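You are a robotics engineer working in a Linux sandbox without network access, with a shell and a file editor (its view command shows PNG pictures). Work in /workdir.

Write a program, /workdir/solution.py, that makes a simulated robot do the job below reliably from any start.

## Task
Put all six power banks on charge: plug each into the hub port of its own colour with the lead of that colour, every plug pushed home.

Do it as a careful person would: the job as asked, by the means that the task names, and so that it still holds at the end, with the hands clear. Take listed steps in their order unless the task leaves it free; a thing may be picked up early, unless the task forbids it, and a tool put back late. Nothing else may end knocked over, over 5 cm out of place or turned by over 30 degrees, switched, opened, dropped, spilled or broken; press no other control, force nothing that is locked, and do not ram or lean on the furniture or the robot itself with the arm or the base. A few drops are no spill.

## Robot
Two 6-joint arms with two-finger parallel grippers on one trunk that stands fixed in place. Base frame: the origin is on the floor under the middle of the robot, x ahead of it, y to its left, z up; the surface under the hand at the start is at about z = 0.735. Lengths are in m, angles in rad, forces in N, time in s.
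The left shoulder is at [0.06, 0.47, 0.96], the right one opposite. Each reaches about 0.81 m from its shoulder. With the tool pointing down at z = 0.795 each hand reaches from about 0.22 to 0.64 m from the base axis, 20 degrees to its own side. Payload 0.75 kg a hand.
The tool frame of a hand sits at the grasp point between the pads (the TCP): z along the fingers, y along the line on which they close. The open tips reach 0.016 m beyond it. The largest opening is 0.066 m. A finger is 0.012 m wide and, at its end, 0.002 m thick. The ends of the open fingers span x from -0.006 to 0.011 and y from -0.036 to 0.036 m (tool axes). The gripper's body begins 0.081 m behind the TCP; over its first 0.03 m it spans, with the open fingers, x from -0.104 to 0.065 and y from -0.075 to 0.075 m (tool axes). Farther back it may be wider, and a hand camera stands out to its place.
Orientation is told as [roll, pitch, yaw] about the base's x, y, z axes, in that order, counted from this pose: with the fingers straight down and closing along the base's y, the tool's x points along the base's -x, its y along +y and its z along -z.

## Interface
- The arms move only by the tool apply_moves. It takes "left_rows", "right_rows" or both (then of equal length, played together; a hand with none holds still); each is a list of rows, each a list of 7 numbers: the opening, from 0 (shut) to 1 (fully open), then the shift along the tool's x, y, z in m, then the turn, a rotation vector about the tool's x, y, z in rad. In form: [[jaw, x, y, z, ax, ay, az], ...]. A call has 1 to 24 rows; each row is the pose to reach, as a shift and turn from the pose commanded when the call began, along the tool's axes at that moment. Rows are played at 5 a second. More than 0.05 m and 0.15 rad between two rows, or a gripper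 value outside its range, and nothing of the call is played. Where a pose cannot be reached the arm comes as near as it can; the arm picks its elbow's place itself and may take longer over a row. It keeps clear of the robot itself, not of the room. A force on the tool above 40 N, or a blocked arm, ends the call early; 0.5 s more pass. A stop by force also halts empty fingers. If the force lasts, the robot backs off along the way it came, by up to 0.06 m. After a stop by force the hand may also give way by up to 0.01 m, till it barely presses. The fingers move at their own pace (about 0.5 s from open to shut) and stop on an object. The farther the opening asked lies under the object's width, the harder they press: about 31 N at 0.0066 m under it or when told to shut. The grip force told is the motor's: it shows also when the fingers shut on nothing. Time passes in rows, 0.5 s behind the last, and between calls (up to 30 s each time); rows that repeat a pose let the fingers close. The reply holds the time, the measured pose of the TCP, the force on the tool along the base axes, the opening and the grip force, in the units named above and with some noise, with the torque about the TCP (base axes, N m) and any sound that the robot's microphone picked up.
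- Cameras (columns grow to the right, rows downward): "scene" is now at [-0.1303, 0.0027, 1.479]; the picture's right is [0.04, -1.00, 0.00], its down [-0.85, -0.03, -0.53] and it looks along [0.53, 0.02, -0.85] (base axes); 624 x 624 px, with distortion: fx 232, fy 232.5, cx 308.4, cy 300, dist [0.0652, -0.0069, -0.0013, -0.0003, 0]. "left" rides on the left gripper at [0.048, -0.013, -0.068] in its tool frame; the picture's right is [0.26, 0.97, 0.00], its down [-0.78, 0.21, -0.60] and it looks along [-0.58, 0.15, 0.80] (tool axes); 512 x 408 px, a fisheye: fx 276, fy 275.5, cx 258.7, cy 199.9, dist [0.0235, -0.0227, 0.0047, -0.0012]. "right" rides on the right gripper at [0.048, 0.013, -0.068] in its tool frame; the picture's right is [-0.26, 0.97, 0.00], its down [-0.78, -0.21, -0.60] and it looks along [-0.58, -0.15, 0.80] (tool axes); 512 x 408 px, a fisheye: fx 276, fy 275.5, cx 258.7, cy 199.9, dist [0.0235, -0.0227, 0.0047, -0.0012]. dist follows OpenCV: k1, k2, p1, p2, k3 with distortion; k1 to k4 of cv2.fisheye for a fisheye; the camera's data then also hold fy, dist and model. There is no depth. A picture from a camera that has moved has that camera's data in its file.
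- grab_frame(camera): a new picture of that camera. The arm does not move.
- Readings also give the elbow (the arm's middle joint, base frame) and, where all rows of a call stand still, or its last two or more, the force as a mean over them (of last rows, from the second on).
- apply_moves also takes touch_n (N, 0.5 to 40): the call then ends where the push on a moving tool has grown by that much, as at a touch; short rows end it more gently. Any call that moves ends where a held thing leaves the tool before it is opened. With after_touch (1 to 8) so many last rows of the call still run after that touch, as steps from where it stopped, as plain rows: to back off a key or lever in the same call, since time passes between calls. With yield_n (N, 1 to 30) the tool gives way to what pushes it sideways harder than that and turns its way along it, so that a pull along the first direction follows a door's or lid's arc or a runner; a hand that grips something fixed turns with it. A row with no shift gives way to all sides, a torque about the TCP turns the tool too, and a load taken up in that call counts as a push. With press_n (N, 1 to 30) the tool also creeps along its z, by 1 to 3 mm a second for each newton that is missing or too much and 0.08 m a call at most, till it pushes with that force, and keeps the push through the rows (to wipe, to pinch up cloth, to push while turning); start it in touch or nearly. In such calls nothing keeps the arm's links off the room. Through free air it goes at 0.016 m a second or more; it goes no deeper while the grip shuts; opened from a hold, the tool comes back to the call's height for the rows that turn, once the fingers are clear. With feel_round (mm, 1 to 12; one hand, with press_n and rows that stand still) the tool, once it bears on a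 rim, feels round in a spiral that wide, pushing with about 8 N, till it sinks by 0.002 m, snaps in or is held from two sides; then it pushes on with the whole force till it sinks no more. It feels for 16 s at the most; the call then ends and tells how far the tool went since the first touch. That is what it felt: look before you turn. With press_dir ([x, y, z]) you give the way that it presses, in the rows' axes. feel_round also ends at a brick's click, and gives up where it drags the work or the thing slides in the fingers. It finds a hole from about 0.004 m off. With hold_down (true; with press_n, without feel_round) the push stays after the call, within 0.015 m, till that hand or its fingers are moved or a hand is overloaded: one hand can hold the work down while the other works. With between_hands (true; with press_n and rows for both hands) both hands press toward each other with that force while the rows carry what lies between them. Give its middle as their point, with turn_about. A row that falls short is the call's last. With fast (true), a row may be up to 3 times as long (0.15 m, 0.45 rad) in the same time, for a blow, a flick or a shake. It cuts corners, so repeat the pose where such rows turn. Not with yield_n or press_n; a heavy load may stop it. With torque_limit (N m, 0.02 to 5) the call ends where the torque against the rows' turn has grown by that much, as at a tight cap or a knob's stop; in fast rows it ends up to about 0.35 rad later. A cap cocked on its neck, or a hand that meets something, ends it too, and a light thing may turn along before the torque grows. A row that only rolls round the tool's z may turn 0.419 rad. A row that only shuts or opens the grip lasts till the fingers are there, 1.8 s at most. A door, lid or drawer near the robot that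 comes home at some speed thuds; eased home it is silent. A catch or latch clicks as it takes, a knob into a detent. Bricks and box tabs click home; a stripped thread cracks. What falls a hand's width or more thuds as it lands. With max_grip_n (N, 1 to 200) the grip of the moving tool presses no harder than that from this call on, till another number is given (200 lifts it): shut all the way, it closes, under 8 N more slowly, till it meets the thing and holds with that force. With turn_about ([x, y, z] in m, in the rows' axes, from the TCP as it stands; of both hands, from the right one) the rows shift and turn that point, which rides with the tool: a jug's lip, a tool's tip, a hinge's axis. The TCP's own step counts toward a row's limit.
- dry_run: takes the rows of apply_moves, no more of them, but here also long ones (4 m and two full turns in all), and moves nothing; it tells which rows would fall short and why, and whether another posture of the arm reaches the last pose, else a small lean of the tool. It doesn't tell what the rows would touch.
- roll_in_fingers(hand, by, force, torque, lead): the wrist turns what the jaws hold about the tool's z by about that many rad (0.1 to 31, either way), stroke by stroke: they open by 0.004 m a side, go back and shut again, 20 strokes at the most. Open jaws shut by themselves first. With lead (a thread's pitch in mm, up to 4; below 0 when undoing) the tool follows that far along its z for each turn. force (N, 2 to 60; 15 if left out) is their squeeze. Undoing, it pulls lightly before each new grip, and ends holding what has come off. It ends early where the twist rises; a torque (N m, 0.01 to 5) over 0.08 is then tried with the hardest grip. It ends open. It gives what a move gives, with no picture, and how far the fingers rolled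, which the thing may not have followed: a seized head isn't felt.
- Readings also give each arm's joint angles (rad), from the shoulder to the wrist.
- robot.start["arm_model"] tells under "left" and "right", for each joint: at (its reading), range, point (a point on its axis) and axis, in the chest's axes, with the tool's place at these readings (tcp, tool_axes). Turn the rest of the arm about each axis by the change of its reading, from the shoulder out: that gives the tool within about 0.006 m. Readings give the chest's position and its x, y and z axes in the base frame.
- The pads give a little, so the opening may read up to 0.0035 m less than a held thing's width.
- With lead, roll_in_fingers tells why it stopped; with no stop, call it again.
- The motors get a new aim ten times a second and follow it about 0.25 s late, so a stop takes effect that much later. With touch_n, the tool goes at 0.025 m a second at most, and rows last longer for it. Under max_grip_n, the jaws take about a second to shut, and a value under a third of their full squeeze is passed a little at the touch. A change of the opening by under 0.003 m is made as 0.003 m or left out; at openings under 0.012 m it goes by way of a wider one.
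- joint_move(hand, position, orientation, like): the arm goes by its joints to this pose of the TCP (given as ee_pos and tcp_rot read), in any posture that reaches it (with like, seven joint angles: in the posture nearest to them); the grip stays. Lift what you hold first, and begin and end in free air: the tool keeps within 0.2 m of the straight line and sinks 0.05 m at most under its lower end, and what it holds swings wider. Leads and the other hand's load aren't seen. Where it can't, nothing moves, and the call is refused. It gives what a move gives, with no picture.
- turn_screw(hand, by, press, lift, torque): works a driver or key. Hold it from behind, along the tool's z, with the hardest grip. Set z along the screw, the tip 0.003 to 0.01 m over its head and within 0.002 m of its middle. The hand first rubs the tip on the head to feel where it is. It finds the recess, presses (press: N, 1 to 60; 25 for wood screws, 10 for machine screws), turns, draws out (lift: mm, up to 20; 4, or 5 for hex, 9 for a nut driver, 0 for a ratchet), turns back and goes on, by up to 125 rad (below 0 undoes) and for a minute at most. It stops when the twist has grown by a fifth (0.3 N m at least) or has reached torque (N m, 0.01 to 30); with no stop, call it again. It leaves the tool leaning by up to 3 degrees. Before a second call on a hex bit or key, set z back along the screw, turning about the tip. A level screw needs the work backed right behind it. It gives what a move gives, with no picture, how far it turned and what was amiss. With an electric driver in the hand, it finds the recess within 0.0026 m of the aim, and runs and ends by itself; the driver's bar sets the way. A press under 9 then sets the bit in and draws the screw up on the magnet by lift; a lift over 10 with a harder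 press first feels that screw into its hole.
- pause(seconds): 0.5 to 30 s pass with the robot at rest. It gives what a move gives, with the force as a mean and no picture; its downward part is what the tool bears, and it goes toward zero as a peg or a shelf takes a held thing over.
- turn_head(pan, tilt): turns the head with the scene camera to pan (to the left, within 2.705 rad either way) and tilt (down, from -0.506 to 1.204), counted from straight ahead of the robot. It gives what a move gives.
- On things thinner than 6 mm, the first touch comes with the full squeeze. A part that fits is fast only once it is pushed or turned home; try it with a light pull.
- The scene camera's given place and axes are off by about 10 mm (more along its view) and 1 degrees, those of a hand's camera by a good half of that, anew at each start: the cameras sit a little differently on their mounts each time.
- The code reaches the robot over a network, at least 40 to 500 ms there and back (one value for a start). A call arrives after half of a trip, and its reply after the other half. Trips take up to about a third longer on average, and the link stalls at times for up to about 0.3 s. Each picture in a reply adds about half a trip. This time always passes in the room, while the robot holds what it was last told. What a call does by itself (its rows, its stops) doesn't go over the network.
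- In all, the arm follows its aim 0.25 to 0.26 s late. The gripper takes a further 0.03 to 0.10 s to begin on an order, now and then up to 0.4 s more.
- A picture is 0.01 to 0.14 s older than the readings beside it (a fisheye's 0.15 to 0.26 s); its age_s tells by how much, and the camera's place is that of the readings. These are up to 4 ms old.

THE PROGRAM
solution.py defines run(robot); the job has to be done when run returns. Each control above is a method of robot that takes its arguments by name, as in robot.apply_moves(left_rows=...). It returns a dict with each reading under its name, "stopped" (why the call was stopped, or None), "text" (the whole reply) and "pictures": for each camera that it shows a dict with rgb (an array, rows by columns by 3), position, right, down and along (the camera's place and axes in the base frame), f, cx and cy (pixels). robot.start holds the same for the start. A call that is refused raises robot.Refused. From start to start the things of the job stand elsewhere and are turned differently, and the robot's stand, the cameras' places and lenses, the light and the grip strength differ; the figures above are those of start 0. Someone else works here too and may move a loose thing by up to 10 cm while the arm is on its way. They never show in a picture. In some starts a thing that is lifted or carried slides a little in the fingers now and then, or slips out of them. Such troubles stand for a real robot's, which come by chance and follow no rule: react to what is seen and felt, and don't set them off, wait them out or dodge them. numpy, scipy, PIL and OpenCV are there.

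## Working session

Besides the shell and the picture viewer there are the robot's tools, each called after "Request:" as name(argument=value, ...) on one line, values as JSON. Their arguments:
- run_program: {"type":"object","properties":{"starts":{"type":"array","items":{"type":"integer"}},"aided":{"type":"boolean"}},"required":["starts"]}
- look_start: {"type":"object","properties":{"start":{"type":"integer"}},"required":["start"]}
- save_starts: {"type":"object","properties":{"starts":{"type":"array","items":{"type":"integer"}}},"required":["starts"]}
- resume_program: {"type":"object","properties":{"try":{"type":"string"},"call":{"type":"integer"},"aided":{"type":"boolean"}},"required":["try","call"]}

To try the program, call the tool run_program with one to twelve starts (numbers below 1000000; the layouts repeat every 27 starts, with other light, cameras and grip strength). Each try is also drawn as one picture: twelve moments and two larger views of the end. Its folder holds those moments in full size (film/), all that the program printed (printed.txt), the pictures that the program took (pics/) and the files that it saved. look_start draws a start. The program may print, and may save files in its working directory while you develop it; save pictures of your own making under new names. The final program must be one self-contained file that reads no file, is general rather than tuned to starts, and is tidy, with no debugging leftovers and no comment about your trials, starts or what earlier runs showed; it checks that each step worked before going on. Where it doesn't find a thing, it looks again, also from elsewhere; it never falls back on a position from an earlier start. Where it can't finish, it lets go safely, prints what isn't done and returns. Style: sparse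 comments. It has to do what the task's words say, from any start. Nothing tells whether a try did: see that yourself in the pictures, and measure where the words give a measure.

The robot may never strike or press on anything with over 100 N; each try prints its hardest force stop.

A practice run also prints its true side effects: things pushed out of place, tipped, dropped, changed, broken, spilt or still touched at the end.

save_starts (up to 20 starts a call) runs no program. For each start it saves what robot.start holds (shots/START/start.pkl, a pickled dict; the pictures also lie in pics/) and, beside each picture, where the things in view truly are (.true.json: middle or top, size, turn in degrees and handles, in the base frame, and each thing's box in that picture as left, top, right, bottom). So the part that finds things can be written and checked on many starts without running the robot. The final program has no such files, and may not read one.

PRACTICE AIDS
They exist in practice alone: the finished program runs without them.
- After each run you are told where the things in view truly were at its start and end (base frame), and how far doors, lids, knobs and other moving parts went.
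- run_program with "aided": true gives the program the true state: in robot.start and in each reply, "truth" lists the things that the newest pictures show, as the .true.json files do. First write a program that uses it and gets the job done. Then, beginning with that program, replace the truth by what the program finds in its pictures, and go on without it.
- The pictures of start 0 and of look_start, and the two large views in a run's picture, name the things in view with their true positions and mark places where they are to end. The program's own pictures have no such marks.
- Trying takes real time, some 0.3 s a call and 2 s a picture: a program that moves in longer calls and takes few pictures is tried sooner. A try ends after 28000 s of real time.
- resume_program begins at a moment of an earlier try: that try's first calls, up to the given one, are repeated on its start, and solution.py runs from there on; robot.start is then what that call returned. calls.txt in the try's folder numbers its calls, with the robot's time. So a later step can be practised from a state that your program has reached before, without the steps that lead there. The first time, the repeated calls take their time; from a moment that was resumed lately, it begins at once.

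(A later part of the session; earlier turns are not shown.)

```bash
cd /workdir; sed -n 290,470p src/g_job.py
```

```text
        if plugs >= set(keys):
            return put(self.station, lattice((-0.13, PORT_Y[colour] - 0.06, 0), (0, PORT_Y[colour] + 0.01, 0), 0.015))
        poses = [self.station @ port(key) if key in plugs else self.seen[key].pose for key in keys if key in plugs or key in self.seen]
        length = 0.04 if colour in self.lines else HAIRPIN
        return np.vstack([put(X, np.outer(np.arange(0.01, -length, -0.01), EX)) for X in poses] + [self.lines.get(colour, np.zeros((0, 3)))])

    def taken(self, colour):
        return np.vstack([np.full((1, 3), 9.0)] + [self.footprint(other) for other in range(6) if other != colour])

    def movable(self):
        return [colour for colour in self.unplugged() if self.moves[colour] < MOVES - 3]

    def comes_near(self, colour, line):
        """Whether a lead may touch this line; one that hasn't been found may lie anywhere."""
        points = self.footprint(colour)
        return not len(points) or KDTree(line).query(points)[0].min() < (0.02 if colour in self.lines else 0.05)

    def in_lane(self, colour):
        """The other loose leads that lie where this one is to go."""
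        gaps = {other: box_gap(put(inv(self.station), self.footprint(other)) * (1, 1, 0), *lane(colour)) for other in self.movable()}
        return [other for other in gaps if other != colour and (gaps[other] < 0.002).any()]

    def neat(self, colour):
        """Whether both plugs of a lead lie flat, side by side and free, and not to the left of their berth."""
        keys = self.loose(colour)
        if not self.fresh >= set(keys):
            return False
        left, right = (inv(self.station) @ self.seen[key].pose for key in keys)
        flat_out = all(abs(heading(X)) < 1.45 and not on_side(X) for X in (left, right)) and (inv(right) @ left)[1, 3] > 0.02
        return flat_out and left[1, 3] < berth(colour)[1] + 0.06 and all(self.seen[key].crowd < 0.08 for key in keys)

    def off_berth(self, colour, X):
        return norm((inv(self.station) @ X)[:2, 3] - berth(colour))

    def berthed(self, colour):
        return self.neat(colour) and self.off_berth(colour, self.seen[self.loose(colour)[0]].pose) < 0.07

    def plan(self, key):
        """A plug on its side is tipped over as it is put down, each time the other way round if both ways are open."""
        X, room, taken = self.seen[key].pose, self.room(), self.taken(key[0])
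        if mate(key) in self.seen and mate(key) not in room.plugs:
            taken = np.r_[taken, put(self.seen[mate(key)].pose, PLUG_POINTS)]
        relay = lambda roll: plan_relay(self.arms, key, X, room, taken, roll)
        if on_side(X):
            roll = TIP_OVER * (-1) ** self.tips[key]
            return relay(roll) or relay(-roll)
        direct = plan_direct(self.arms, key, X, room)
        if direct and direct.cost < 1.2:
            return direct
        other = relay(0)
        return other if other and (not direct or other.cost + 0.3 < direct.cost) else direct

    # ------------------------------------------------------------ taking and carrying

    def approach(self, key, plan, X):
        """Brings the open hand near a plug and takes a picture."""
        grip, width = grip_pose(X, key[1], plan.tilt, plan.turned), girth(X, key[1]) + SPARE
        width = 0.04 if clearance([moved(grip, 0.012 * EZ)], 0.04, self.room(key))[0] > 0.008 else width
        self.travel(plan.arm, hover(grip), width, key)
        return shot(plan.arm, 'mid')

    def confirmed(self, key, fit):
        log(' mid %.2f %d' % (fit.share, fit.count), show(fit.pose))  #D
        if fit.share < 0.55 or fit.count < 20:
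            raise Snag(f"the {name(key)} is not where it was")
        return fit.pose

    def pick(self, key, plan, X, back=0.7):
        """Takes a plug that the hand is near, and tells its pose in the tool's axes."""
        arm, kind, width, edgewise = plan.arm, key[1], girth(X, key[1]), on_side(X)
        above = lambda height: moved(grip_pose(X, kind, plan.tilt, plan.turned, back), height * EZ)
        arm.move(above(0.024), above(0.012))
        pic = shot(arm, 'near')
        fit = fit_plug(pic, key, X, (0.003, 0.003, 0.003, 0.04, 0.05, 0.04), [X, nudged(pic, key, X)])
        log(' near %.2f %d' % (fit.share, fit.count), show(fit.pose), back)  #D
        if fit.share < 0.5 or on_side(fit.pose) != edgewise:
            raise Snag(f"lost sight of the {name(key)}")
        X = fit.pose
        arm.settle(above(0.01), 0.0015, 0.008, jaw=width + SPARE)
        arm.settle(above(0), 0.001, 0.007, step=0.005)
        log(' down', gap(above(0), arm.tool)[:3] * 1e3, arm.force)  #D
        pic = shot(arm, 'open')
        fit = fit_plug(pic, key, X, (0.0012, 0.001, 0.001, 0.02, 0.02, 0.02))
        if fit.share < 0.55:
            fit = fit_plug(pic, key, nudged(pic, key, X), (0.002, 0.001, 0.0015, 0.02, 0.02, 0.04))
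        hold = inv(arm.tool) @ righted(fit.pose if fit.share > 0.55 else X)
        arm.open_to(0)
        log(' open %.2f %d' % (fit.share, fit.count), show(hold), 'width', arm.width)  #D
        if not -0.003 < arm.width - width < -0.0002:
            raise Snag(f"missed the {name(key)}")
        self.gripped, self.grip_width = level_hold(hold, kind), arm.width
        return self.gripped

    def check_grip(self, arm, key):
        if arm.width < self.grip_width - 0.0025:
            self.guess[key] = arm.tool[:2, 3]
            raise Snag(f"the {name(key)} slipped out of the fingers")

    def carry(self, key, plan, hold):
        arm, loose = plan.arm, mate(key) not in self.home
        start = arm.tool @ hold
        way = carry_way(arm, key, hold, start, plan.goal, self.room()) or [moved(arm.tool, 0.012 * EZ)] + plan.way[1:]
        try:
            arm.move(*way[:-1], step=0.015, touch_n=GUARD)
        finally:
            self.guess[key] = arm.tool[:2, 3]
            self.lines.pop(key[0], None)
            if loose:
                self.guess[mate(key)] = towed(self.guess.get(mate(key), start[:2, 3]), [T @ hold for T in way[:-1]], key[1])
        self.check_grip(arm, key)
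        log(' carried', arm.force, arm.width)  #D

    def lay_down(self, arm, key, hold, X):
        arm.settle(moved(X @ inv(hold), 0.003 * EZ), 0.002, step=0.012)
        self.offered.discard(key)
        self.release(arm)
        self.guess[key] = X[:2, 3]

    def release(self, arm):
        arm.open_to(arm.width + 0.011)
        self.back_off(arm)

    def take_cord(self, arm, colour, stretch, grip):
        """Grips a stretch of cord; tells by how much it lay off its expected place."""
        self.travel(arm, moved(grip, 0.03 * EZ), 0.03)
        pic, grid = shot(arm, 'hover'), np.array([(a, b, 0) for a, b in product(np.linspace(-0.025, 0.025, 51), repeat=2)])
        shown = pic.lookup(cv2.GaussianBlur(cv2.dilate(pic.maps[colour], np.ones((3, 3))), (0, 0), 2), pic.pixels(stretch + grid[:, None])).mean(1)
        k = (shown - 5 * np.linalg.norm(grid, axis=1)).argmax()
        if shown[k] < 0.4:
            raise Snag(f"the {COLOURS[colour]} cord is not where it was")
        # A leaning hand keeps the cord by its lower finger; the upper one would pass over it.
        grip = moved(grip, grid[k] + grip[:3, 1] * (1, 1, 0) * np.clip(0.016 * grip[2, 1], -0.004, 0.004))
        arm.settle(moved(grip, 0.02 * EZ), 0.002, 0.01, jaw=CORD_JAW)
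        arm.move(moved(grip, (0.007 + abs(grip[2, 1]) * CORD_JAW / 2) * EZ), step=0.005)
        for depth, width in ((0.012, 0.016), (0.003, 0.008), (0.003, 0)):
            arm.sink(depth)
            arm.open_to(width)
        log('  tug shift %.0f,%.0f %.2f width %.1f' % (*grid[k, :2] * 1e3, shown[k], arm.width * 1e3), gap(grip, arm.tool)[:3] * 1e3, arm.force)  #D
        arm.move(moved(arm.tool, 0.006 * EZ))
        if not THREAD < arm.width < 0.0045:
            raise Snag(f"missed the {COLOURS[colour]} cord")
        return grid[k]

    def study(self, colour, enough=lambda: False):
        """Looks at a loose lead as a whole; gives the picture and the line of its cord."""
        keys, best = [(colour, WIDE), (colour, NARROW)], (None, ())
        for shift in ((-0.02, 0), (-0.05, 0.04), (-0.05, -0.04)):
            if not self.seen.keys() & keys:
                self.locate(keys)
            if not self.seen.keys() & keys:
                raise Snag(f"did not find the {COLOURS[colour]} lead")
            spot = self.footprint(colour).mean(0)[:2] + shift
            self.fresh -= set(keys)
            self.lines.pop(colour, None)
            pic = self.glance(spot, 0.17, self.unplugged())
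            plugs = [(self.seen[key].pose, key[1]) for key in keys if key in self.fresh]
            if not plugs:
                self.locate(keys)
                continue
            line, whole = lead_line(pic, colour, plugs, self.edge)
            log('  line', COLOURS[colour], len(line), whole)  #D
            SHOTS[-1]['line'] = line  #D
            if whole:
                self.lines[colour] = line
            if whole or enough():
                return pic, line
            best = max(best, (pic, line), key=lambda view: len(view[1]))
        return best

    def shift(self, colour, pic, line, direct=None, waiting=()):
        """Moves a loose lead toward its berth, or first a lead that lies on it; tells whether it found a way.

        direct: a plan for plugging it in from where it lies, for the case that it can't be laid any nearer.
        """
        if len(line) < middle(line) + 5:
            return False
        others = [other for other in self.movable() if other not in (colour, *waiting)]
        top = lying_on(pic, colour, line, [other for other in others if self.comes_near(other, line)])
        if top is not None: log('NOTE', COLOURS[top], 'lies on', COLOURS[colour])  #D
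        if top is not None and self.shift(top, *self.study(top), None, (colour, *waiting)):
            return True
```

```bash
cd /workdir; sed -n 470,640p src/g_job.py; cat src/h_run.py
```

```text
            return True
        before = self.queue()[:self.queue().index(colour)] if colour in self.queue() else self.queue()
        taken = np.vstack([self.taken(colour)] + [put(self.station, lattice(*lane(other), 0.015)) for other in before])
        crowd = cord_crowding([pic], line) + np.random.default_rng(sum(self.tries.values())).random(len(line)) * min(0.1 * self.misses[colour], 0.3)
        ferries = top is None and self.misses[colour] % 3 < 2
        plan = ferries and plan_ferry(self.arms, line, crowd, *places(self.arms, colour, self.room(), taken), self.room())
        key = self.loose(colour)[0]
        if direct and self.off_berth(colour, self.seen[key].pose) < (self.off_berth(colour, plan[3]) + 0.06 if plan else 0.2):
            self.bring(key, direct)
            return True
        pull = plan or self.plan_pull(colour, line[middle(line)])
        if pull:
            self.moves[colour] += 1
            self.misses[colour] += 1
            self.ferry(colour, line, *plan) if plan else self.bring(*pull)
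            self.misses[colour] = 0
        return bool(pull)

    def plan_pull(self, colour, bend):
        """The plug by which to pull a lead a little way, and the plan for it."""
        poses = {key: self.seen[key].pose for key in self.loose(colour) if key in self.fresh}
        plans = [(key, plan_draw(self.arms, key, X, poses.get(mate(key), X), bend, self.room(), self.taken(colour))) for key, X in poses.items()]
        plans = [(key, plan) for key, plan in plans if plan and not on_side(poses[key]) and self.seen[key].crowd < 0.15]
        for key, plan in plans: log('NOTE draw', name(key), '%.2f %.2f' % (plan.cost, self.seen[key].crowd), (plan.goal - poses[key])[:2, 3] * 1e3, 'bend', bend * 1e3)  #D
        return min(plans, key=lambda pull: pull[1].cost + 10 * self.seen[pull[0]].crowd + self.fails[pull[0]], default=None)

    def ferry(self, colour, line, arm, i, way, spot):
        log('FERRY', COLOURS[colour], arm.hand, i, (inv(self.station) @ spot)[:2, 3] * 1e3, '%.0f' % (heading(inv(self.station) @ spot) / DEG))  #D
        self.take_cord(arm, colour, line[i - 8:i + 9], way[0])
        self.lines.pop(colour, None)
        freed = moved(arm.tool, gap(*way[:2])[:3])
        arm.move(freed, moved(freed, 0.1 * EZ), step=0.015, touch_n=GUARD)
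        log('  lifted', gap(*way[:2])[:3] * 1e3, arm.force)  #D
        arm.move(*way[2:4], step=0.02, rest=3)
        arm.move(*way[4:], step=0.01)
        slipped = arm.width < THREAD
        self.release(arm)
        self.last = (colour, WIDE)  #D
        for key, y in (((colour, WIDE), 0.028), ((colour, NARROW), -0.028)):
            self.seen[key], self.guess[key], self.fails[key] = Sighting(spot @ pose(y * EY), 0, 0), put(spot, y * EY)[:2], 0
            self.fresh.discard(key)
        if slipped:
            raise Snag(f"the {COLOURS[colour]} lead slipped out of the fingers")
        self.landings[colour] += self.off_berth(colour, spot) < 0.05

    def find_cord(self, key):
        """Pictures of a lead, its cord's line from this plug's end on, and how many points at the start are only guessed."""
        colour, kind = key
        from_mate = mate(key) in self.home and (key not in self.fresh or self.tugs[key] % 2)
        if from_mate:
            X = self.station @ port(mate(key))
            starts, ways = [boot_end(X, 1 - kind)], [-X[:3, 0]]
            front = put(self.station, (-0.06, port(mate(key))[1, 3], 0))[:2]
            spot = front + np.clip((self.guess.get(key, front) - front) / 2, -0.05, 0.05)
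        elif key in self.fresh:
            X = self.seen[key].pose
            starts, ways, spot = [boot_end(X, kind)], [-X[:3, 0]], put(X, -0.08 * EX)[:2]
        elif colour in self.hint:
            spot = np.array(self.hint[colour][1:])
            ways = [rot(a * EZ)[0] for a in np.arange(24) * 15 * DEG]
            starts = [np.r_[spot, CORD_Z] + 0.015 * way for way in ways]
        else:
            raise Snag(f"did not find the {name(key)}")
        spot = spot + np.random.default_rng(self.tugs[key]).uniform(-0.01, 0.01, 2) * min(self.tugs[key] - 1, 3)
        pics = [self.view(spot + shift, 0.17, 'cord') for shift in ((-0.02, 0.055), (0.02, 0), (-0.02, -0.055), (-0.06, 0))]
        line = follow_cord(pics, colour, starts, ways, CORD if from_mate else 0.7 * CORD, self.edge)
        log('  cord', 'from mate' * from_mate, len(line), put(inv(self.station), line[::5]).round(3).tolist())  #D
        if len(line) < (32 if from_mate and self.tugs[key] < 4 else 8):
            raise Snag(f"could not follow the {COLOURS[colour]} cord")
        if not from_mate:
            return pics, line, 0
        guessed = round(CORD / LINK) + 1 - len(line)
        return pics, np.r_[line, line[-1] + np.outer(np.arange(1, guessed + 1), (line[-1] - line[-4]) * (1, 1, 0) / 3)][::-1], guessed

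    def tug(self, key):
        """Draws a plug that can't be gripped out into the open, by its cord."""
        self.tugs[key] += 1
        pics, line, guessed = self.find_cord(key)
        crowd = cord_crowding(pics, line) + np.random.default_rng(self.tugs[key]).random(len(line)) * min(0.3 * (self.tugs[key] - 1), 1)
        crowd[:guessed + 1] = np.inf
        plan = plan_tug(self.arms, key, line, self.room(), self.taken(key[0]), crowd)
        if plan is None:
            raise Snag(f"found no grip on the {COLOURS[key[0]]} cord")
        arm, i, way = plan
        log('TUG', name(key), arm.hand, i, show(inv(self.station) @ way[0]), 'by', (way[-1] - way[0])[:3, 3] * 1e3)  #D
        shift = self.take_cord(arm, key[0], line[max(i - 3, 0):i + 4], way[0])
        way = [moved(T, shift) for T in way]
        arm.move(*way[1:], step=0.006, touch_n=GUARD)
        shot(arm, 'tugged')  #D
        self.release(arm)
        self.guess[key] = line[0, :2] + (way[-1] - way[0])[:2, 3]
        self.fails[key] = 0

    # ------------------------------------------------------------ plugging in

    def fit_hold(self, pic, arm, key, hold):
        """The plug's pose between the pads; where it doesn't fit well, a wider search shows whether it has slid."""
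        X, last, hidden = arm.tool @ self.gripped, arm.tool @ hold, pic.hidden
        pic.hidden = finger_shadow(pic, arm.mount, arm.width, 0, (np.sign(arm.mount[1, 3]),))
        fit = kept = fit_plug(pic, key, X, (0.0012, 0.0003, 0.0012, 0.01, 0.05, 0.01), [last])
        if kept.share < 0.72:
            pivot = last @ pose(-0.7 * BODY[key[1]][0] * EX)
            starts = [pivot @ twist((x, 0, z, 0, pitch, 0)) @ inv(pivot) @ last for x, z, pitch in SLIPS]
            slid = fit_plug(pic, key, X, (0.004, 0.0003, 0.003, 0.01, 0.2, 0.01), starts)
            if slid.merit > kept.merit + 6:
                fit, self.gripped = slid, level_hold(inv(arm.tool) @ slid.pose, key[1])
        pic.hidden = hidden
        self.holdinfo = 'p %d %.2f%s' % (fit.count, fit.share, ' SLID(%.2f)' % kept.share * (fit is not kept))  #D
        if fit.share < 0.38:
            raise Turned(f"the {name(key)} has turned in the fingers")
        return inv(arm.tool) @ fit.pose if fit.share > 0.45 else hold

    def fit_port(self, pic, key, S, rough):
        """The station's pose and the port's; a pose that was seen just before stands where the hand hides too much."""
        self.hide_plugs(pic, S, self.room(key).plugs, 0.002)
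        sigma, fits = np.repeat((0.008, 0.015) if rough else (0.003, 0.006), 3), []
        for spread, searched in ((1, False), (1, True), (2.5, True)):
            fits.append(self.fit_station(pic, S, S @ port(key), spread * sigma, searched))
            fit = max(fits, key=lambda fit: fit.merit)
            if fit.share > 0.7 and (searched or not rough):
                break
        self.portinfo = 's %d %.2f' % (fit.count, fit.share)  #D
        shift = self.bank_shift
        if fit.share > 0.5 and fit.count >= np.interp(fit.share, (0.6, 0.9), (24, 14 if rough else 8)):
            S, shift = fit.pose, shift + fit.slack
        elif rough:
            log(self.portinfo)  #D
            raise Hidden("could not make out the port")
        else: self.portinfo += ' WEAK'  #D
        return S, S @ port(key) @ pose(shift[key[0]] * (key[1] == NARROW) * EY)

    def fit_seated(self, pic, key):
        """The fit of a plug in its port, and its pose in the port's axes."""
        hidden = pic.hidden.copy()
        self.hide_plugs(pic, self.station, [key], 0.003)
        S, P = self.fit_port(pic, key, self.station, True)
        self.follow_hub(S, key)
        others = cv2.erode((np.delete(pic.maps, [key[0], WHITE], 0).max(0) > 0.5).astype(np.uint8), np.ones((3, 3)))
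        pic.hidden = hidden | (cv2.dilate(others, np.ones((7, 7))) > 0)
        fit = fit_plug(pic, key, P, (0.005, 0.0005, 0.0005, 0.02, 0.04, 0.03), [P @ pose(-t * EX) for t in (0, 0.003, 0.006)], True)
        if fit.share < 0.75:
            starts = [P @ twist((-0.004, 0, 0, 0, pitch, yaw)) for pitch in (-0.25, -0.1, 0.1) for yaw in (-0.24, -0.12, 0, 0.12, 0.24)]
            askew = fit_plug(pic, key, P, (0.005, 0.001, 0.001, 0.05, 0.12, 0.15), starts, True)
            fit = askew if askew.merit > fit.merit + 8 else fit
        log('  seat', self.portinfo, 'p %d %.2f' % (fit.count, fit.share), show(inv(P) @ fit.pose))  #D
        return fit, inv(P) @ fit.pose

    def follow_hub(self, S, key):
        """Shifts the station's pose toward a new sight of it; small differences are mostly the arm's own error."""
        old, new = self.station @ port(key), S @ port(key)
        T = between(old, new, np.interp(norm(gap(old, new)[:2]), (0.005, 0.015), (0.25, 0.85)))
        self.station = flat(*T[:2, 3], TABLE + port(key)[2, 3], heading(T)) @ inv(port(key))

    def sight(self, arm, key, hold, S, tag, rough=False):
        """The plug's pose in the hand, the station's pose and the port's, all from one picture."""
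        self.check_grip(arm, key)
        pic = shot(arm, tag, 1)
        hold = self.fit_hold(pic, arm, key, hold)
        pic.hidden |= plug_outline(pic, arm.tool @ hold, key[1], grow=1)
        S, P = self.fit_port(pic, key, S, rough)
        log('  %-5s' % tag, self.holdinfo, self.portinfo, 'hold', hold[:3, 3] * 1e3, '%.1f' % (np.arctan2(hold[2, 0], -hold[0, 0]) / DEG), 'tip', show(inv(P) @ arm.tool @ hold @ pose(BLADE[key[1]][0] * EX)))  #D
        return hold, S, P

    def stroke(self, arm, aim, axis):
        """Backs off and comes up to a commanded pose in one even move, so that the joints' friction repeats."""
        back = moved(aim, -STAND_OFF * axis)
        arm.play(steps(arm.aim, back, 0.01, 0.05) + [back] + steps(back, aim, 0.004, 1) + [aim])

    def line_up(self, arm, key, hold, S, P, offset):
        """Brings the tip of the blade into the mouth of the port, bearing only lightly on the rim if it meets that."""
        tip = pose(BLADE[key[1]][0] * EX)


def run(robot):
    job = Job(robot)
    job.work()
    job.finish()
    missing = [name(key) for key in KEYS if key not in job.home]
    print("Not plugged in: " + ", ".join(missing) if missing else "All six power banks are on charge.")
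```

```bash
cd /workdir; cat src/a_base.py; cat src/d_arm.py
```

```text
"""Puts six power banks on charge: each lead's wide plug into the hub, its narrow plug into the bank."""
from collections import Counter, namedtuple
from contextlib import contextmanager, suppress
from itertools import product

import cv2
import numpy as np
from scipy.ndimage import gaussian_filter1d, map_coordinates
from scipy.spatial import KDTree
from scipy.spatial.transform import Rotation

DEG = np.pi / 180
TABLE = 0.735
COLOURS = ("red", "yellow", "green", "blue", "pink", "white")
WHITE = 5
DOWN = np.diag([-1.0, 1.0, -1.0])
EX, EY, EZ = np.eye(3)


# ---------------------------------------------------------------- geometry

def pose(p=(0, 0, 0), R=None):
    T = np.eye(4)
    T[:3, 3] = p
    if R is not None:
        T[:3, :3] = R
    return T


def rot(v):
    return cv2.Rodrigues(np.array(v, float))[0]


def rotvec(R):
    return Rotation.from_matrix(R[:3, :3]).as_rotvec()


def inv(T):
    return pose(-T[:3, :3].T @ T[:3, 3], T[:3, :3].T)


def put(T, X):
    return np.asarray(X, float) @ T[:3, :3].T + T[:3, 3]


def twist(x):
    return pose(x[:3], rot(x[3:6]))


def untwist(T):
    return np.r_[T[:3, 3], rotvec(T)]


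def flat(x, y, z, yaw):
    return pose((x, y, z), rot((0, 0, yaw)))


def moved(T, by):
    return pose(T[:3, 3] + by, T[:3, :3])


def heading(T):
    return np.arctan2(T[1, 0], T[0, 0])


def corners(lo, hi):
    return np.array([(x, y, z) for x in (lo[0], hi[0]) for y in (lo[1], hi[1]) for z in (lo[2], hi[2])])


def wrap(a):
    return (a + np.pi) % (2 * np.pi) - np.pi


def norm(v):
    return float(np.linalg.norm(v))


def ramp(v, lo, hi):
    return np.clip((v - lo) / (hi - lo), 0, 1)


# ---------------------------------------------------------------- pictures

class Picture:
    def __init__(self, data):
        self.rgb = np.asarray(data["rgb"]).astype(np.float32)
        self.h, self.w = self.rgb.shape[:2]
        self.f = np.array([data["f"], data.get("fy", data["f"])])
        self.c = np.array([data["cx"], data["cy"]])
        self.k = np.r_[np.asarray(data.get("dist", ()), float), np.zeros(5)][:5]
        self.fisheye = data.get("model") == "fisheye"
        u, _, v = np.linalg.svd(np.array([data["right"], data["down"], data["along"]], float).T)
        self.told = pose(data["position"], u @ v)
        self.cam = self.told
        self.hidden = np.zeros((self.h, self.w), bool)
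        self._maps = None

    def project(self, X):
        """Pixels of points given in the camera's axes."""
        k = self.k
        if self.fisheye:
            r = np.hypot(X[..., 0], X[..., 1]) + 1e-12
            t = np.arctan2(r, X[..., 2])
            s = np.minimum(t * t, 2.0)
            xy = X[..., :2] * (t * (1 + s * (k[0] + s * (k[1] + s * (k[2] + s * k[3])))) / r)[..., None]
        else:
            z = np.maximum(X[..., 2], 1e-3)
            a, b = X[..., 0] / z, X[..., 1] / z
            s = np.minimum(a * a + b * b, 5.0)
            g = 1 + s * (k[0] + s * (k[1] + s * k[4]))
            xy = np.stack([a * g + 2 * k[2] * a * b + k[3] * (s + 2 * a * a),
                           b * g + k[2] * (s + 2 * b * b) + 2 * k[3] * a * b], -1)
        return xy * self.f + self.c

    def pixels(self, X):
        return self.project(put(inv(self.cam), X))

    def inside(self, uv, margin=2):
        ok = (uv > margin).all(-1) & (uv[..., 0] < self.w - 1 - margin) & (uv[..., 1] < self.h - 1 - margin)
        if self.fisheye:
            ok &= np.linalg.norm(uv - self.c, axis=-1) < 0.555 * self.w - margin
        return ok

    def lookup(self, image, uv):
        u = np.clip(np.rint(uv[..., 0]).astype(int), 0, self.w - 1)
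        v = np.clip(np.rint(uv[..., 1]).astype(int), 0, self.h - 1)
        return image[..., v, u]

    def outline(self, corners, grow=0):
        """The pixels that a convex body covers."""
        t = np.linspace(0, 1, 9)[:, None, None, None]
        P = put(inv(self.cam), (corners[:, None] * t + corners[None] * (1 - t)).reshape(-1, 3))
        mask = np.zeros((self.h, self.w), np.uint8)
        P = P[P[:, 2] > 0.002]
        if len(P):
            cv2.fillConvexPoly(mask, cv2.convexHull(np.rint(8 * self.project(P)).astype(np.int32)), 1, shift=3)
        return cv2.dilate(mask, cv2.getStructuringElement(cv2.MORPH_ELLIPSE, (2 * grow + 1,) * 2)) > 0

    def sees(self, uv, margin=2):
        return self.inside(uv, margin) & ~self.lookup(self.hidden, uv)

    @property
    def maps(self):
        """How much each pixel looks like each colour, judged against the table's wood."""
        if self._maps is None:
            rgb = cv2.GaussianBlur(self.rgb, (0, 0), 0.7)
            log = np.log(rgb + 8)
            a, b = log[..., 0] - log[..., 1], log[..., 2] - log[..., 1]
            wood = (a > 0.02) & (a < 0.3) & (b < -0.08) & (b > -0.4) & (rgb[..., 1] > 110)
            if wood.sum() > 200:
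                wood &= rgb[..., 1] >= np.percentile(rgb[..., 1][wood], 40)
                a0, b0, blue = np.median(a[wood]), np.median(b[wood]), np.median(rgb[..., 2][wood])
            else:
                a0, b0, blue = 0.14, -0.21, 150.0
            a, b = a - a0, b - b0
            hue, strength = np.degrees(np.arctan2(b, a)), np.hypot(a, b)
            lit = ramp(rgb.max(-1), 35, 55)
            maps = [ramp(abs((hue - mid + 180) % 360 - 180), half + 8, half) * ramp(strength, lo, 1.6 * lo) * lit
                    for mid, half, lo in ((3, 14, 0.3), (-90, 20, 0.28), (-155, 20, 0.25), (123, 17, 0.36), (48, 18, 0.2))]
            table = ((abs(a) < 0.1) & (b < 0.06) & (b > -0.15) & (rgb[..., 2] > 0.3 * blue)).astype(np.float32)
            shade = (cv2.blur(table * rgb[..., 2], (41, 41)) + 0.1 * blue) / (cv2.blur(table, (41, 41)) + 0.1)
            fringe = cv2.dilate(maps[COLOURS.index("blue")], np.ones((5, 5)))
            maps.append(ramp(b, 0.09, 0.15) * ramp(strength, 0.5, 0.4) * ramp(a, 0.08, 0.02)
                        * ramp(rgb[..., 2] / np.minimum(shade, blue), 0.62, 0.87) * (1 - fringe))
            self._maps = np.array(maps, np.float32)
        return self._maps

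    def clutter(self):
        """Where cords or plugs lie; white counts only near sharp edges, which glare doesn't have."""
        contrast = cv2.morphologyEx(cv2.GaussianBlur(self.rgb[..., 2], (0, 0), 1), cv2.MORPH_GRADIENT, np.ones((5, 5)))
        return np.maximum(self.maps[:WHITE].max(0), self.maps[WHITE] * (contrast > 12))

    def from_above(self, image, xs, ys, z):
        """The image as it falls on a level plane; rows follow x and columns y."""
        X, Y = np.meshgrid(xs, ys, indexing="ij")
        uv = self.pixels(np.stack([X, Y, np.full_like(X, z)], -1)).astype(np.float32)
        return cv2.remap(image, uv[..., 0], uv[..., 1], cv2.INTER_LINEAR), self.sees(uv)


# ---------------------------------------------------------------- the arms

JOINTS = [0, 1, 3, 4, 5, 6]
FULL = 0.066
STIFFNESS = np.array([72, 240, 225, 58, 124, 10.0])


def between(A, B, t):
    return pose(A[:3, 3] + t * (B[:3, 3] - A[:3, 3]), A[:3, :3] @ rot(t * rotvec(A[:3, :3].T @ B[:3, :3])))


def steps(A, B, shift, turn):
    d = untwist(inv(A) @ B)
    n = int(max(1, np.ceil(norm(d[:3]) / shift), np.ceil(norm(d[3:]) / turn)))
    return [between(A, B, (k + 1) / n) for k in range(n)]


def gap(A, B):
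    """The shift and the turn from one pose to another, along the base's axes."""
    return np.r_[B[:3, 3] - A[:3, 3], rotvec(B[:3, :3] @ A[:3, :3].T)]


def upright(p, yaw=0.0, tilt=0.0):
    """A tool pose with the fingers pointing down, leaning forward by `tilt`."""
    return pose(p, rot((0, 0, yaw)) @ rot((0, -tilt, 0)) @ DOWN)


def trace(poses, shift, turn):
    return [T for A, B in zip(poses, poses[1:]) for T in steps(A, B, shift, turn)]


class Snag(Exception):
    """A step did not work."""


class Turned(Snag):
    """A plug has swung round between the pads."""


class Hidden(Snag):
    """A picture shows too little of the hub."""


class Arm:
    """One arm.  Poses given to it are true ones; `skew` and `shift` tell how its readings differ from them."""

    def __init__(self, robot, hand):
        self.robot, self.hand, self.side = robot, hand, 1 if hand == "left" else -1
        start = robot.start
        model = start["arm_model"][hand]
        chest = pose(start["chest position"], np.array(start["chest axes"]).T)
        self.zero, self.range = np.array(model["at"])[JOINTS], np.array(model["range"])[JOINTS]
        self.points = put(chest, np.array(model["point"])[JOINTS])
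        self.axes = np.array(model["axis"])[JOINTS] @ chest[:3, :3].T
        self.axes /= np.linalg.norm(self.axes, axis=1, keepdims=True)
        self.rest = chest @ pose(model["tcp"], Rotation.from_matrix(np.array(model["tool_axes"]).T).as_matrix())
        self.skew, self.shift, self.mount, self.jaw = np.eye(3), np.zeros(3), None, 1.0
        # By how much each joint trails its command when it last went down (row 0) or up (row 1).
        self.lags = np.array([[3, 26, 9, 0, 0, 0], [-4, 4, 0, 0, 0, 0]]) * 1e-3
        self.snaps, self.other = 0, None
        self.note(start)
        self.aim, self.lag, self.adrift = self.read, np.zeros(6), False

    def reading(self, reply):
        return pose(reply[self.hand + "_ee_pos"], Rotation.from_euler("xyz", reply[self.hand + "_tcp_rot"]).as_matrix() @ DOWN)

    def note(self, reply):
        of = lambda name: reply[self.hand + "_" + name]
        self.read, self.width = self.reading(reply), of("width")
        self.snaps += "snap" in reply.get("text", "")
        self.force = np.array(reply.get(self.hand + "_mean force", of("ft_force")))
        q = np.array(of("joint angles"))[JOINTS]
        T, J = self.forward(q)
        weight = np.repeat([100.0, 3.0], 3)
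        self.q = q + np.linalg.solve(J.T @ (weight[:, None] * J) + np.eye(6), J.T @ (weight * gap(T, self.read)))

    @property
    def tool(self):
        return pose(self.read[:3, 3] + self.shift, self.skew @ self.read[:3, :3])

    def as_read(self, T):
        return pose(T[:3, 3] - self.shift, self.skew.T @ T[:3, :3])

    def forward(self, q):
        """The tool's pose at these joint angles, and its Jacobian."""
        T, axes, points = np.eye(4), [], []
        for angle, point, axis in zip(q - self.zero, self.points, self.axes):
            axes.append(T[:3, :3] @ axis)
            points.append(put(T, point))
            R = rot(axis * angle)
            T = T @ pose(point - R @ point, R)
        T = T @ self.rest
        return T, np.vstack([np.cross(axes, T[:3, 3] - np.array(points)).T, np.array(axes).T])

    def solve(self, goal, q):
        """Joint angles near q for a pose as read, and whether they reach it."""
        for _ in range(25):
            T, J = self.forward(q)
            miss = gap(T, goal)
            if norm(miss) < 2e-5:
                break
            step = np.linalg.solve(J.T @ J + 1e-5 * np.eye(6), J.T @ miss)
            q = np.clip(q + step / max(1, norm(step) / 0.4), *self.range.T)
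        return q, norm(miss) < 1e-3

    def strain(self, poses):
        """How near each pose takes the arm to its limits: 0 at ease, 1 at a limit, at the robot's body or where the wrist would flip."""
        T, read = np.array(poses), np.array(poses)
        read[:, :3, :3], read[:, :3, 3] = self.skew.T @ T[:, :3, :3], T[:, :3, 3] - self.shift
        R, shoulder, elbow, wrist = read[:, :3, :3], *self.points[[1, 2, 4]]
        w = read[:, :3, 3] - norm(self.rest[:3, 3] - wrist) * R[:, :, 2] - shoulder
        a, b, d = norm(elbow - shoulder), norm(wrist - elbow), np.linalg.norm(w, axis=1)
        rise = np.arcsin(w[:, 2] / d)
        upper = rise + np.arccos(np.clip((a * a + d * d - b * b) / (2 * a * d), -1, 1))
        fore = rise - np.arccos(np.clip((b * b + d * d - a * a) / (2 * b * d), -1, 1))
        F = Rotation.from_euler("ZY", np.c_[np.arctan2(w[:, 1], w[:, 0]), -fore]).as_matrix()
        M = F.transpose(0, 2, 1) @ R[:, :, ::-1] * (1, 1, -1)
        twisted, bent, rolled = np.arctan2(M[:, 1, 0], -M[:, 2, 0]), np.arccos(np.clip(M[:, 0, 0], -1, 1)), np.arctan2(M[:, 0, 1], M[:, 0, 2])
        limits = ((d, a + b - 0.07, a + b - 0.006), (d, 0.2, 0.12), (upper, 0.3, 0.17), (bent, 0.5, 0.15), (bent, 1.9, 2.15),
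                  (abs(twisted), 1.3, 2.5), (abs(rolled), 2.6, 2.97), (np.minimum(body_gap(T), body_gap(read)), 0.02, 0.004))
        return np.max([np.maximum((value - easy) / (end - easy), 0) for value, easy, end in limits], 0)

    def rows(self, aims, jaw):
        return [[float(jaw), *map(float, untwist(inv(self.aim) @ T))] for T in aims]

    def play(self, aims, jaw=None, **how):
        """Plays commanded poses, held off the robot's body, where the robot would alter them without telling."""
        self.jaw = self.jaw if jaw is None else min(1.0, jaw / FULL)
        for _ in range(2):
            aims = [moved(T, shift * EX) for T, shift in zip(aims, np.clip(0.004 - body_gap(np.array(aims)), 0, 0.005))]
        aims = trace([self.aim] + aims, 0.048, 0.145)
        for k in range(0, len(aims), 24):
            part = aims[k:k + 24]
            reply = self.robot.apply_moves(**{self.hand + "_rows": self.rows(part, self.jaw)}, **how)
            self.reply = reply  #D
            self.note(reply)
            if reply["stopped"]:
                self.other.note(reply)
                self.other.halt()
            if reply["stopped"] or "out of reach" in reply["text"]:
                self.halt()
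                log('   SHORT', txt(self))  #D
                raise Snag(f"the {self.hand} hand was stopped")
            self.aim = part[-1]
            self.lag = self.q - self.solve(self.aim, self.q)[0]

    def halt(self):
        """After a stop the robot's own aim is only roughly known, till the next move by the joints."""
        self.aim, self.lag, self.adrift = self.read, np.zeros(6), True

    def move(self, *goals, jaw=None, step=0.03, rest=1, **how):
        """Goes through the poses in straight lines, each joint's command leading by what its friction takes."""
        path = trace([self.read] + [self.as_read(G) for G in goals], step, 3.5 * step)
        q, q0, lag, way, aims = self.q, self.q, self.lag, np.full(6, -1), []
        anchor = q
        for T in path:
            q = self.solve(T, q)[0]
            going = abs(q - anchor) > 6e-4
            way, anchor = np.where(going, q > anchor, way), np.where(going, q, anchor)
            lag = np.where(way < 0, lag, self.lags[way, range(6)])
            aims.append(self.forward(q - lag)[0])
        self.play(aims + aims[-1:] * rest, jaw, **how)
        for j in np.flatnonzero(way[:3] >= 0):
            change = 0.7 * np.clip(self.lag[j] - lag[j], -0.02, 0.02)
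            self.lags[way[j], j] += change
            self.lags[1 - way[j], j] += change * ramp(norm(q - q0), 0.03, 0.3) * 0.5
        self.lags[0] = np.maximum(self.lags[0], self.lags[1])

    def settle(self, goal, within, blocked=1.0, **how):
        """Goes to a pose, a second time if need be; a hand that comes to rest on something takes its weight off again."""
        for _ in range(2):
            self.move(goal, **how)
            miss = norm(self.tool[:3, 3] - goal[:3, 3])
            if miss > blocked:
                raise Snag(f"something is in the way of the {self.hand} hand")
            if self.force[2] > 11:
                return self.move(moved(self.tool, 0.0007 * EZ))
            if miss < within:
                return

    def sink(self, depth):
        """Goes on down in small steps till the fingertips bear on something, but only lightly."""
        for _ in range(round(depth / 0.0015) * (self.force[2] < 9)):
            height = self.read[2, 3]
            self.play([moved(self.aim, -0.0015 * EZ)] * 2)
            if self.force[2] > (6.5 if height - self.read[2, 3] < 0.0006 else 11):
                break
        for _ in range(4):
            if self.force[2] > 11.5:
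                self.play([moved(self.aim, 0.0008 * EZ)] * 2)

    def lean(self, T, force, lag):
        """Commands a pose as read, with the soft joints wound up so that the fingertips push with this force."""
        q = self.solve(T, self.q)[0]
        wound = self.forward(q)[1].T @ np.r_[force, np.cross(T[:3, :3] @ (0.013 * EZ), force)] / STIFFNESS - lag
        aim = self.forward(q + wound / max(1, abs(wound).max() / 0.119))[0]
        self.play(steps(self.aim, aim, 0.004, 1) + [aim] * 2)

    def swing(self, goal):
        """Goes by the joints through free air, into the posture that the arm began in."""
        T = self.as_read(goal)
        angles = Rotation.from_matrix(T[:3, :3] @ DOWN).as_euler("xyz")
        like = np.insert(self.solve(T, self.zero)[0], 2, 0.0)
        self.note(self.robot.joint_move(hand=self.hand, position=T[:3, 3].tolist(), orientation=angles.tolist(), like=like.tolist()))
        self.aim, self.adrift = T, False
        self.lag = self.q - self.solve(T, self.q)[0]

    def open_to(self, width, **how):
        self.play([self.aim] * 2, width, **how)

    def look(self, margin=2):
        reply = self.robot.grab_frame(camera=self.hand)
        self.snaps += "snap" in reply["text"]
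        pic = Picture(reply["pictures"][self.hand])
        if self.mount is not None:
            pic.cam = self.tool @ self.mount
            pic.hidden = finger_shadow(pic, self.mount, self.width, margin)
        return pic
```

```bash
cd /workdir; sed -n 278,292p src/g_job.py; cat src/f_plan.py | head -150; cat src/c_station.py
```

```text
    def queue(self):
        """The unfinished leads from left to right; one that gives much trouble waits till the others are done."""
        return sorted((colour for colour in range(6) if self.loose(colour) and self.tries[colour] < 36),
                      key=lambda colour: self.snags[colour] // 6 + self.tries[colour] // 22)

    def unplugged(self):
        """The leads that lie on the table with both ends."""
        return [colour for colour in range(6) if all(key[0] != colour for key in self.room().plugs)]

    def footprint(self, colour):
        """Points on the table where a lead lies."""
        keys, plugs = [(colour, WIDE), (colour, NARROW)], self.room().plugs
        if plugs >= set(keys):
            return put(self.station, lattice((-0.13, PORT_Y[colour] - 0.06, 0), (0, PORT_Y[colour] + 0.01, 0), 0.015))
        poses = [self.station @ port(key) if key in plugs else self.seen[key].pose for key in keys if key in plugs or key in self.seen]


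# ---------------------------------------------------------------- choosing grips and ways

CARRY = 0.08
STAND_OFF = 0.02
TILTS = (0.45, 0.55, 0.35, 0.65, 0.25, 0.12, 0.0)
SPARE = 0.012
MIDDLE_PORTS = 0.05
HAIRPIN = 0.15
CORD_JAW = 0.024
PLUG_POINTS = np.outer([0.01, -0.015, -0.04], EX)
LAYING = ((0.15, 0.26), (0.15, 0.16), (0.085, 0.13), (0.06, 0.11), (0.035, 0.085), (0.008, 0.045), (0, 0.015))
Plan = namedtuple("Plan", "cost arm tilt turned goal docks way", defaults=[None])


def grip_pose(X, kind, tilt, turned=False, back=0.7):
    """The tool's pose for taking a plug, the fingertips just clear of what it lies on; a roll is met halfway."""
    at = flat(*put(X, -back * BODY[kind][0] * EX), heading(X)) @ twist((0, 0, 0, np.arcsin(righted(X)[2, 1]) / 2, 0, 0))
    return at @ upright((0.005 * np.sin(tilt) - 0.003) * EZ, np.pi * turned, tilt) @ pose(-TIP * EZ)


def hover(grip):
    return moved(grip, 0.018 * EZ) @ pose(-0.032 * EZ)


def usual_hold(kind, tilt, turned=False):
    return inv(grip_pose(pose(), kind, tilt, turned))


def effort(arm, poses, width, room):
    """The cost of working at each pose; infinite where the arm or the hand has too little room."""
    cost = arm.strain(poses) ** 2
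    near = np.flatnonzero(cost < 0.72)
    gaps = np.zeros(len(cost))
    if len(near):
        gaps[near] = clearance(np.array(poses)[near], width, room)
    return np.where(gaps > 0.005, cost + ramp(gaps, 0.012, 0.005) * 0.5, np.inf)


def passable(arm, poses, width, room, margin):
    path = trace([poses[0], *poses], 0.015, 0.06)
    strain, gaps = arm.strain(path), clearance(path, width, room)
    return strain.max() < max(1, strain[0] + 0.05) and gaps.min() > min(margin, gaps[0] - 0.002, gaps[-1] - 0.002)


def eased(arm, T, height):
    """The pose with its fingertips at least so high, drawn toward the shoulder or pushed from it where that is needed."""
    T = moved(T, max(0, TABLE + height + TIP - T[2, 3]) * EZ)
    inward = np.r_[arm.points[1][:2] - T[:2, 3], 0]
    options = [moved(T, t * inward / norm(inward)) for t in (0, 0.015, 0.03, 0.06, -0.03, -0.06)]
    return options[np.maximum(arm.strain(options), 0.6).argmin()]


def at_ease(arm, T):
    away = T[:2, 3] - arm.points[1][:2]
    return eased(arm, upright(T[:3, 3], np.arctan2(away[1], away[0]), 0), 0.15)


def free_way(arm, goal, width, room):
    """A way for the empty hand that stays above the leads."""
    here = arm.tool
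    up, over = eased(arm, here, 0.13), eased(arm, goal, 0.13)
    ways = [[up, over, goal], [up, at_ease(arm, up), over, goal], [up, at_ease(arm, over), over, goal],
            [up, at_ease(arm, up), at_ease(arm, over), over, goal]]
    if norm(gap(here, goal)[:2]) < 0.03:
        ways.insert(0, [goal])
    return next((way for way in ways if passable(arm, [here] + way, width, room, 0.012)), None)


def carry_way(arm, key, hold, start, end, room):
    """Tool poses that draw a lead low and sideways along the front of the hub, so that its other end stays on the table."""
    a, b, width = inv(room.station) @ start, inv(room.station) @ end, BODY[key[1]][1]
    slide = [X @ inv(hold) for X in (start, moved(start, 0.012 * EZ), moved(end, 0.012 * EZ), end)]
    if b[2, 3] < 0.02 and norm(gap(a, b)[:3]) < 0.075 and passable(arm, slide, width, room, 0.008):
        return slide[1:]
    spots = [a[:2, 3]]
    if a[0, 3] > -0.035 and abs(a[1, 3]) > 0.18:
        spots.append(np.array([-0.045, np.sign(a[1, 3]) * 0.24]))
    sidelong = key[1] == WIDE and 0.02 < b[2, 3] and 0.02 < b[1, 3] - a[1, 3] < 0.2 and all(other[0] <= key[0] for other in room.plugs)
    spots.append(np.array([min(b[0, 3], -0.045), b[1, 3] - min(0.04, b[1, 3] - a[1, 3]) * sidelong]))
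    lengths = np.cumsum([0] + [norm(q - p) + 1e-6 for p, q in zip(spots, spots[1:])])
    marks = np.unique(np.r_[min(0.04, lengths[-1] / 3), lengths[1:], max(lengths[-1] - 0.07, lengths[-1] * 2 / 3)])
    points = np.c_[np.interp(marks, lengths, [p[0] for p in spots]), np.interp(marks, lengths, [p[1] for p in spots])]
    share = marks / lengths[-1]
    even = heading(a) + (heading(b) - heading(a)) * share
    ahead = np.sign(b[1, 3] - a[1, 3]) * np.minimum(1, 3 * np.minimum(share, 1 - share) + 0.5 * (share < 1) * (share > 0.5))
    for veer in (1.0, 0.5, 0) if mate(key) not in room.plugs and abs(b[1, 3] - a[1, 3]) > 0.15 else (0,):
        for dip in (0, 0.2, 0.4):
            plugs = [room.station @ flat(x, y, max(CARRY - 0.04 * sidelong, b[2, 3]), yaw + veer * turn) @ pose(R=rot((0, dip * (t < 1) * np.sign(-hold[0, 0]), 0)))
                     for (x, y), yaw, turn, t in zip(points, even, ahead, share)]
            way = [X @ inv(hold) for X in [moved(start, 0.02 * EZ)] + plugs + [end]]
            if passable(arm, [start @ inv(hold)] + way, width, room, 0.008):
                return way
    return None


def towed(spot, poses, kind):
    """About where a lead's other plug comes to lie when this one is carried through the poses."""
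    for X in trace(poses, 0.02, 0.2):
        lead = put(X, -(BODY[kind][0] + 0.05) * EX)[:2]
        spot = lead + (spot - lead) * min(1, 0.19 / norm(spot - lead))
    return spot


def stand_off(key, station):
    return station @ port(key) @ pose(-(BLADE[key[1]][0] + STAND_OFF) * EX)


def dock_effort(arm, key, hold, room):
    """An arm that works at the far end of the hub leaves the other no room to hold the hub down."""
    poses = [stand_off(key, room.station) @ inv(hold), room.station @ port(key) @ inv(hold)]
    strain = arm.strain(poses)
    if strain[1] > 0.85 or np.isinf(effort(arm, poses[:1], BODY[key[1]][1], room)[0]):
        return np.inf
    return strain.max() ** 2 + (arm.side * port(key)[1, 3] < -MIDDLE_PORTS)


def grips(arms, key, X, room, turned=False):
    poses = [grip_pose(X, key[1], tilt, turned) for tilt in TILTS]
    for arm in arms:
        costs = effort(arm, poses, girth(X, key[1]) + SPARE, room) + np.where(arm.strain([hover(T) for T in poses]) < 0.95, 0, np.inf)
        yield from ((cost, arm, tilt) for cost, tilt in zip(costs, TILTS) if np.isfinite(cost))


def with_way(plans, key, X, room):
    """The cheapest of the plans for which there is a way to carry the plug."""
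    for plan in sorted((plan for plan in plans if np.isfinite(plan.cost)), key=lambda plan: plan.cost):
        way = carry_way(plan.arm, key, usual_hold(key[1], plan.tilt, plan.turned), righted(X), plan.goal, room)
        if way:
            return plan._replace(way=way)
    return None


def plan_direct(arms, key, X, room):
    """One grip from the table to the port."""
    docking = lambda arm, tilt: 2 * dock_effort(arm, key, usual_hold(key[1], tilt), room) + 6 * (tilt - 0.45) ** 2
    return with_way([Plan(cost + docking(arm, tilt), arm, tilt, False, stand_off(key, room.station), True)
                     for cost, arm, tilt in grips(arms, key, X, room)], key, X, room)


def onward(arms, key, spots, room):
    """For each pose of a plug on the table, the cost of taking it from there to its port."""
    cost = np.full(len(spots), np.inf)
    for arm, tilt in product(arms, TILTS):
        hold = usual_hold(key[1], tilt)
        docking = 2 * dock_effort(arm, key, hold, room) + 6 * (tilt - 0.45) ** 2
        if np.isfinite(docking):
            cost = np.minimum(cost, docking + 1.5 * effort(arm, spots @ inv(hold), BODY[key[1]][1] + SPARE, room))
    return cost


# ---------------------------------------------------------------- the station
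# Its frame: on the table under the middle of the hub's front, x into the hub, y to the left.

PORT_Y = 0.154 - 0.056 * np.arange(6)
PORT_Z = 0.028
BANK_Y = PORT_Y - 0.028
BANK_X, BANK_Z, BANK_TOP = 0.0504, 0.074, 0.0864


def station_from_afar(pic):
    """The station's pose to about a centimetre, from the row of coloured banks and patches."""
    cell = 0.003
    xs, ys = np.arange(0.1, 1.0, cell), np.arange(-0.6, 0.6, cell)
    maps = pic.maps[:WHITE]
    layers = []
    for z, spots in ((BANK_TOP, [(x, y, k) for k in range(WHITE) for x in (0.055, 0.075, 0.1, 0.125, 0.14) for y in BANK_Y[k:k + 1]]),
                     (PORT_Z, [(0, PORT_Y[k] + d, k) for k in range(WHITE) for d in (-0.011, 0.011)])):
        layers.append(([cv2.GaussianBlur(pic.from_above(m, xs, ys, TABLE + z)[0], (0, 0), 1.2) for m in maps], spots))
    pad, best = 75, (0, None)
    for yaw in np.arange(-40, 40.1, 1.5) * DEG:
        score = np.zeros((WHITE, len(xs) - 2 * pad, len(ys) - 2 * pad), np.float32)
        for images, spots in layers:
            for x, y, k in spots:
                i, j = np.rint(rot((0, 0, yaw))[:2, :2] @ (x, y) / cell).astype(int) + pad
                score[k] += images[k][i:i + score.shape[1], j:j + score.shape[2]] / 7
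        total = np.sqrt(score).mean(0)
        i, j = np.unravel_index(total.argmax(), total.shape)
        if total[i, j] > best[0]:
            best = (total[i, j], flat(xs[i + pad], ys[j + pad], TABLE, yaw))
    return best


def bank_offset(pic, station, colour):
    """The sideways shift from where a bank's top is expected to where a picture shows it."""
    top = lattice((0.065, BANK_Y[colour] - 0.011, BANK_TOP), (0.11, BANK_Y[colour] + 0.011, BANK_TOP), 0.002)
    shifts = np.outer(np.linspace(-0.03, 0.03, 61), station[:3, 1])
    uv = pic.pixels(put(station, top) + shifts[:, None])
    shown = np.where(pic.sees(uv), pic.lookup(pic.maps[colour], uv), 0.4).mean(1)
    return shifts[(shown - 3 * np.linalg.norm(shifts, axis=1)).argmax()]


TINTS = np.array([[1, -0.55, -0.55], [0.4, 0.5, -1.1], [-0.7, 1.1, -0.4], [-0.6, -0.3, 1], [1, -1, 0.2], [0.2, 0.3, 0.5]])


def port_edges():
    E = Edges()
    for k in range(6):
        for centre, half, counts, cut, sign, group, part in (
                ((0, PORT_Y[k], PORT_Z), (0.017, 0.0137), (9, 7), 0.003, 1, 1, 0),
                ((-0.0003, PORT_Y[k], PORT_Z), (0.0073, 0.0034), (5, 2), 0.001, -1, 2 + k, 0),
                ((BANK_X, BANK_Y[k], BANK_Z), (0.0053, 0.0025), (4, 2), 0.0008, -1, 8 + k, 1 + k)):
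            for out, along, a, b, count in ((EZ, EY, half[1], half[0], counts[0]), (EY, EZ, half[0], half[1], counts[1])):
                for side in (1, -1):
                    mid = centre + side * a * out
                    E.add(mid - (b - cut) * along, mid + (b - cut) * along, count, side * out, sign * TINTS[k], group, part)
    return E.array()


PORT_EDGES = port_edges()


def station_edges(M, shifts, filled):
    """The edges of the patches, of the ports that aren't filled, of the banks and of the hub's front corners."""
    eye, banks, hub = inv(M)[:3, 3], Edges(), Edges()
    ray = PORT_EDGES[:, :3] - eye
    ports = PORT_EDGES[(ray[:, 0] > 0.25 * np.linalg.norm(ray, axis=1)) & ~np.isin(PORT_EDGES[:, 12], [2 + 6 * kind + k for k, kind in filled])]
    for k in np.flatnonzero(abs(BANK_Y - eye[1]) < 0.13):
        banks.add_box(eye, (BANK_X, BANK_Y[k] - 0.0115, 0.05), (0.146, BANK_Y[k] + 0.0115, BANK_TOP), 0.0033, 0.007, TINTS[k], 14, 1 + k)
    hub.add_box(eye, (0, -0.185, 0), (0.16, 0.185, 0.05), 0.0025, 0.005, (-0.33, -0.33, -0.33), 15)
    banks, hub = banks.array(), hub.array()
    E = np.vstack([ports, banks[(banks[:, 2] > 0.081) | (banks[:, 2] > 0.072) & (banks[:, 0] < 0.06)],
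                   hub[(hub[:, 0] < 0.035) & (abs(hub[:, 4]) < 0.1) & (hub[:, 2] > 0.003)]])
    E[:, 1] += np.r_[0, shifts][E[:, 13].astype(int)]
    return E


def station_search(pic, S, pivot, sigma, filled=()):
    """The station's pose in a hand camera's picture, roughly, from its colours and those of the plugs in it."""
    spots, colour, sign = [], [], []
    for k in range(6):
        on = [(0, PORT_Y[k] + y, PORT_Z + z) for y, z in ((-0.012, 0.009), (0.012, 0.009), (-0.012, -0.009), (0.012, -0.009))]
        on += [(BANK_X, BANK_Y[k] + y, BANK_Z + 0.007) for y in (-0.007, 0.007)] + [(x, BANK_Y[k], BANK_TOP) for x in (0.06, 0.138)]
        off = [(0, PORT_Y[k] + y, PORT_Z + z) for y, z in ((-0.023, 0), (0.023, 0), (0, 0.02))]
        off += [(BANK_X - 0.003, BANK_Y[k], BANK_Z - 0.018)]
        on += [put(port(key), (x, 0, 0.002)) for key in filled if key[0] == k for x in (-0.006, -0.02)]
        spots, colour, sign = spots + on + off, colour + [k] * len(on + off), sign + [1] * len(on) + [-0.5] * len(off)
    spots, colour, sign = np.array(spots), np.array(colour), np.array(sign)
    maps = {k: np.array([cv2.GaussianBlur(m, (0, 0), k) ** (0.5 if k > 3 else 1) for m in pic.maps]) for k in (9, 5, 2)}

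    def score(T, k):
        uv = pic.project(put_all(inv(pic.cam) @ T, spots))
        u, v = np.clip(np.rint(uv[..., 0]).astype(int), 0, pic.w - 1), np.clip(np.rint(uv[..., 1]).astype(int), 0, pic.h - 1)
        value = np.where(pic.sees(uv), maps[k][colour, v, u], 0.3)
        return (value * (sign if k < 9 else sign > 0)).sum(1) / 48

    return search(score, S, pivot, sigma, (9, 9, 5, 5, 5, 2, 2, 2))
```

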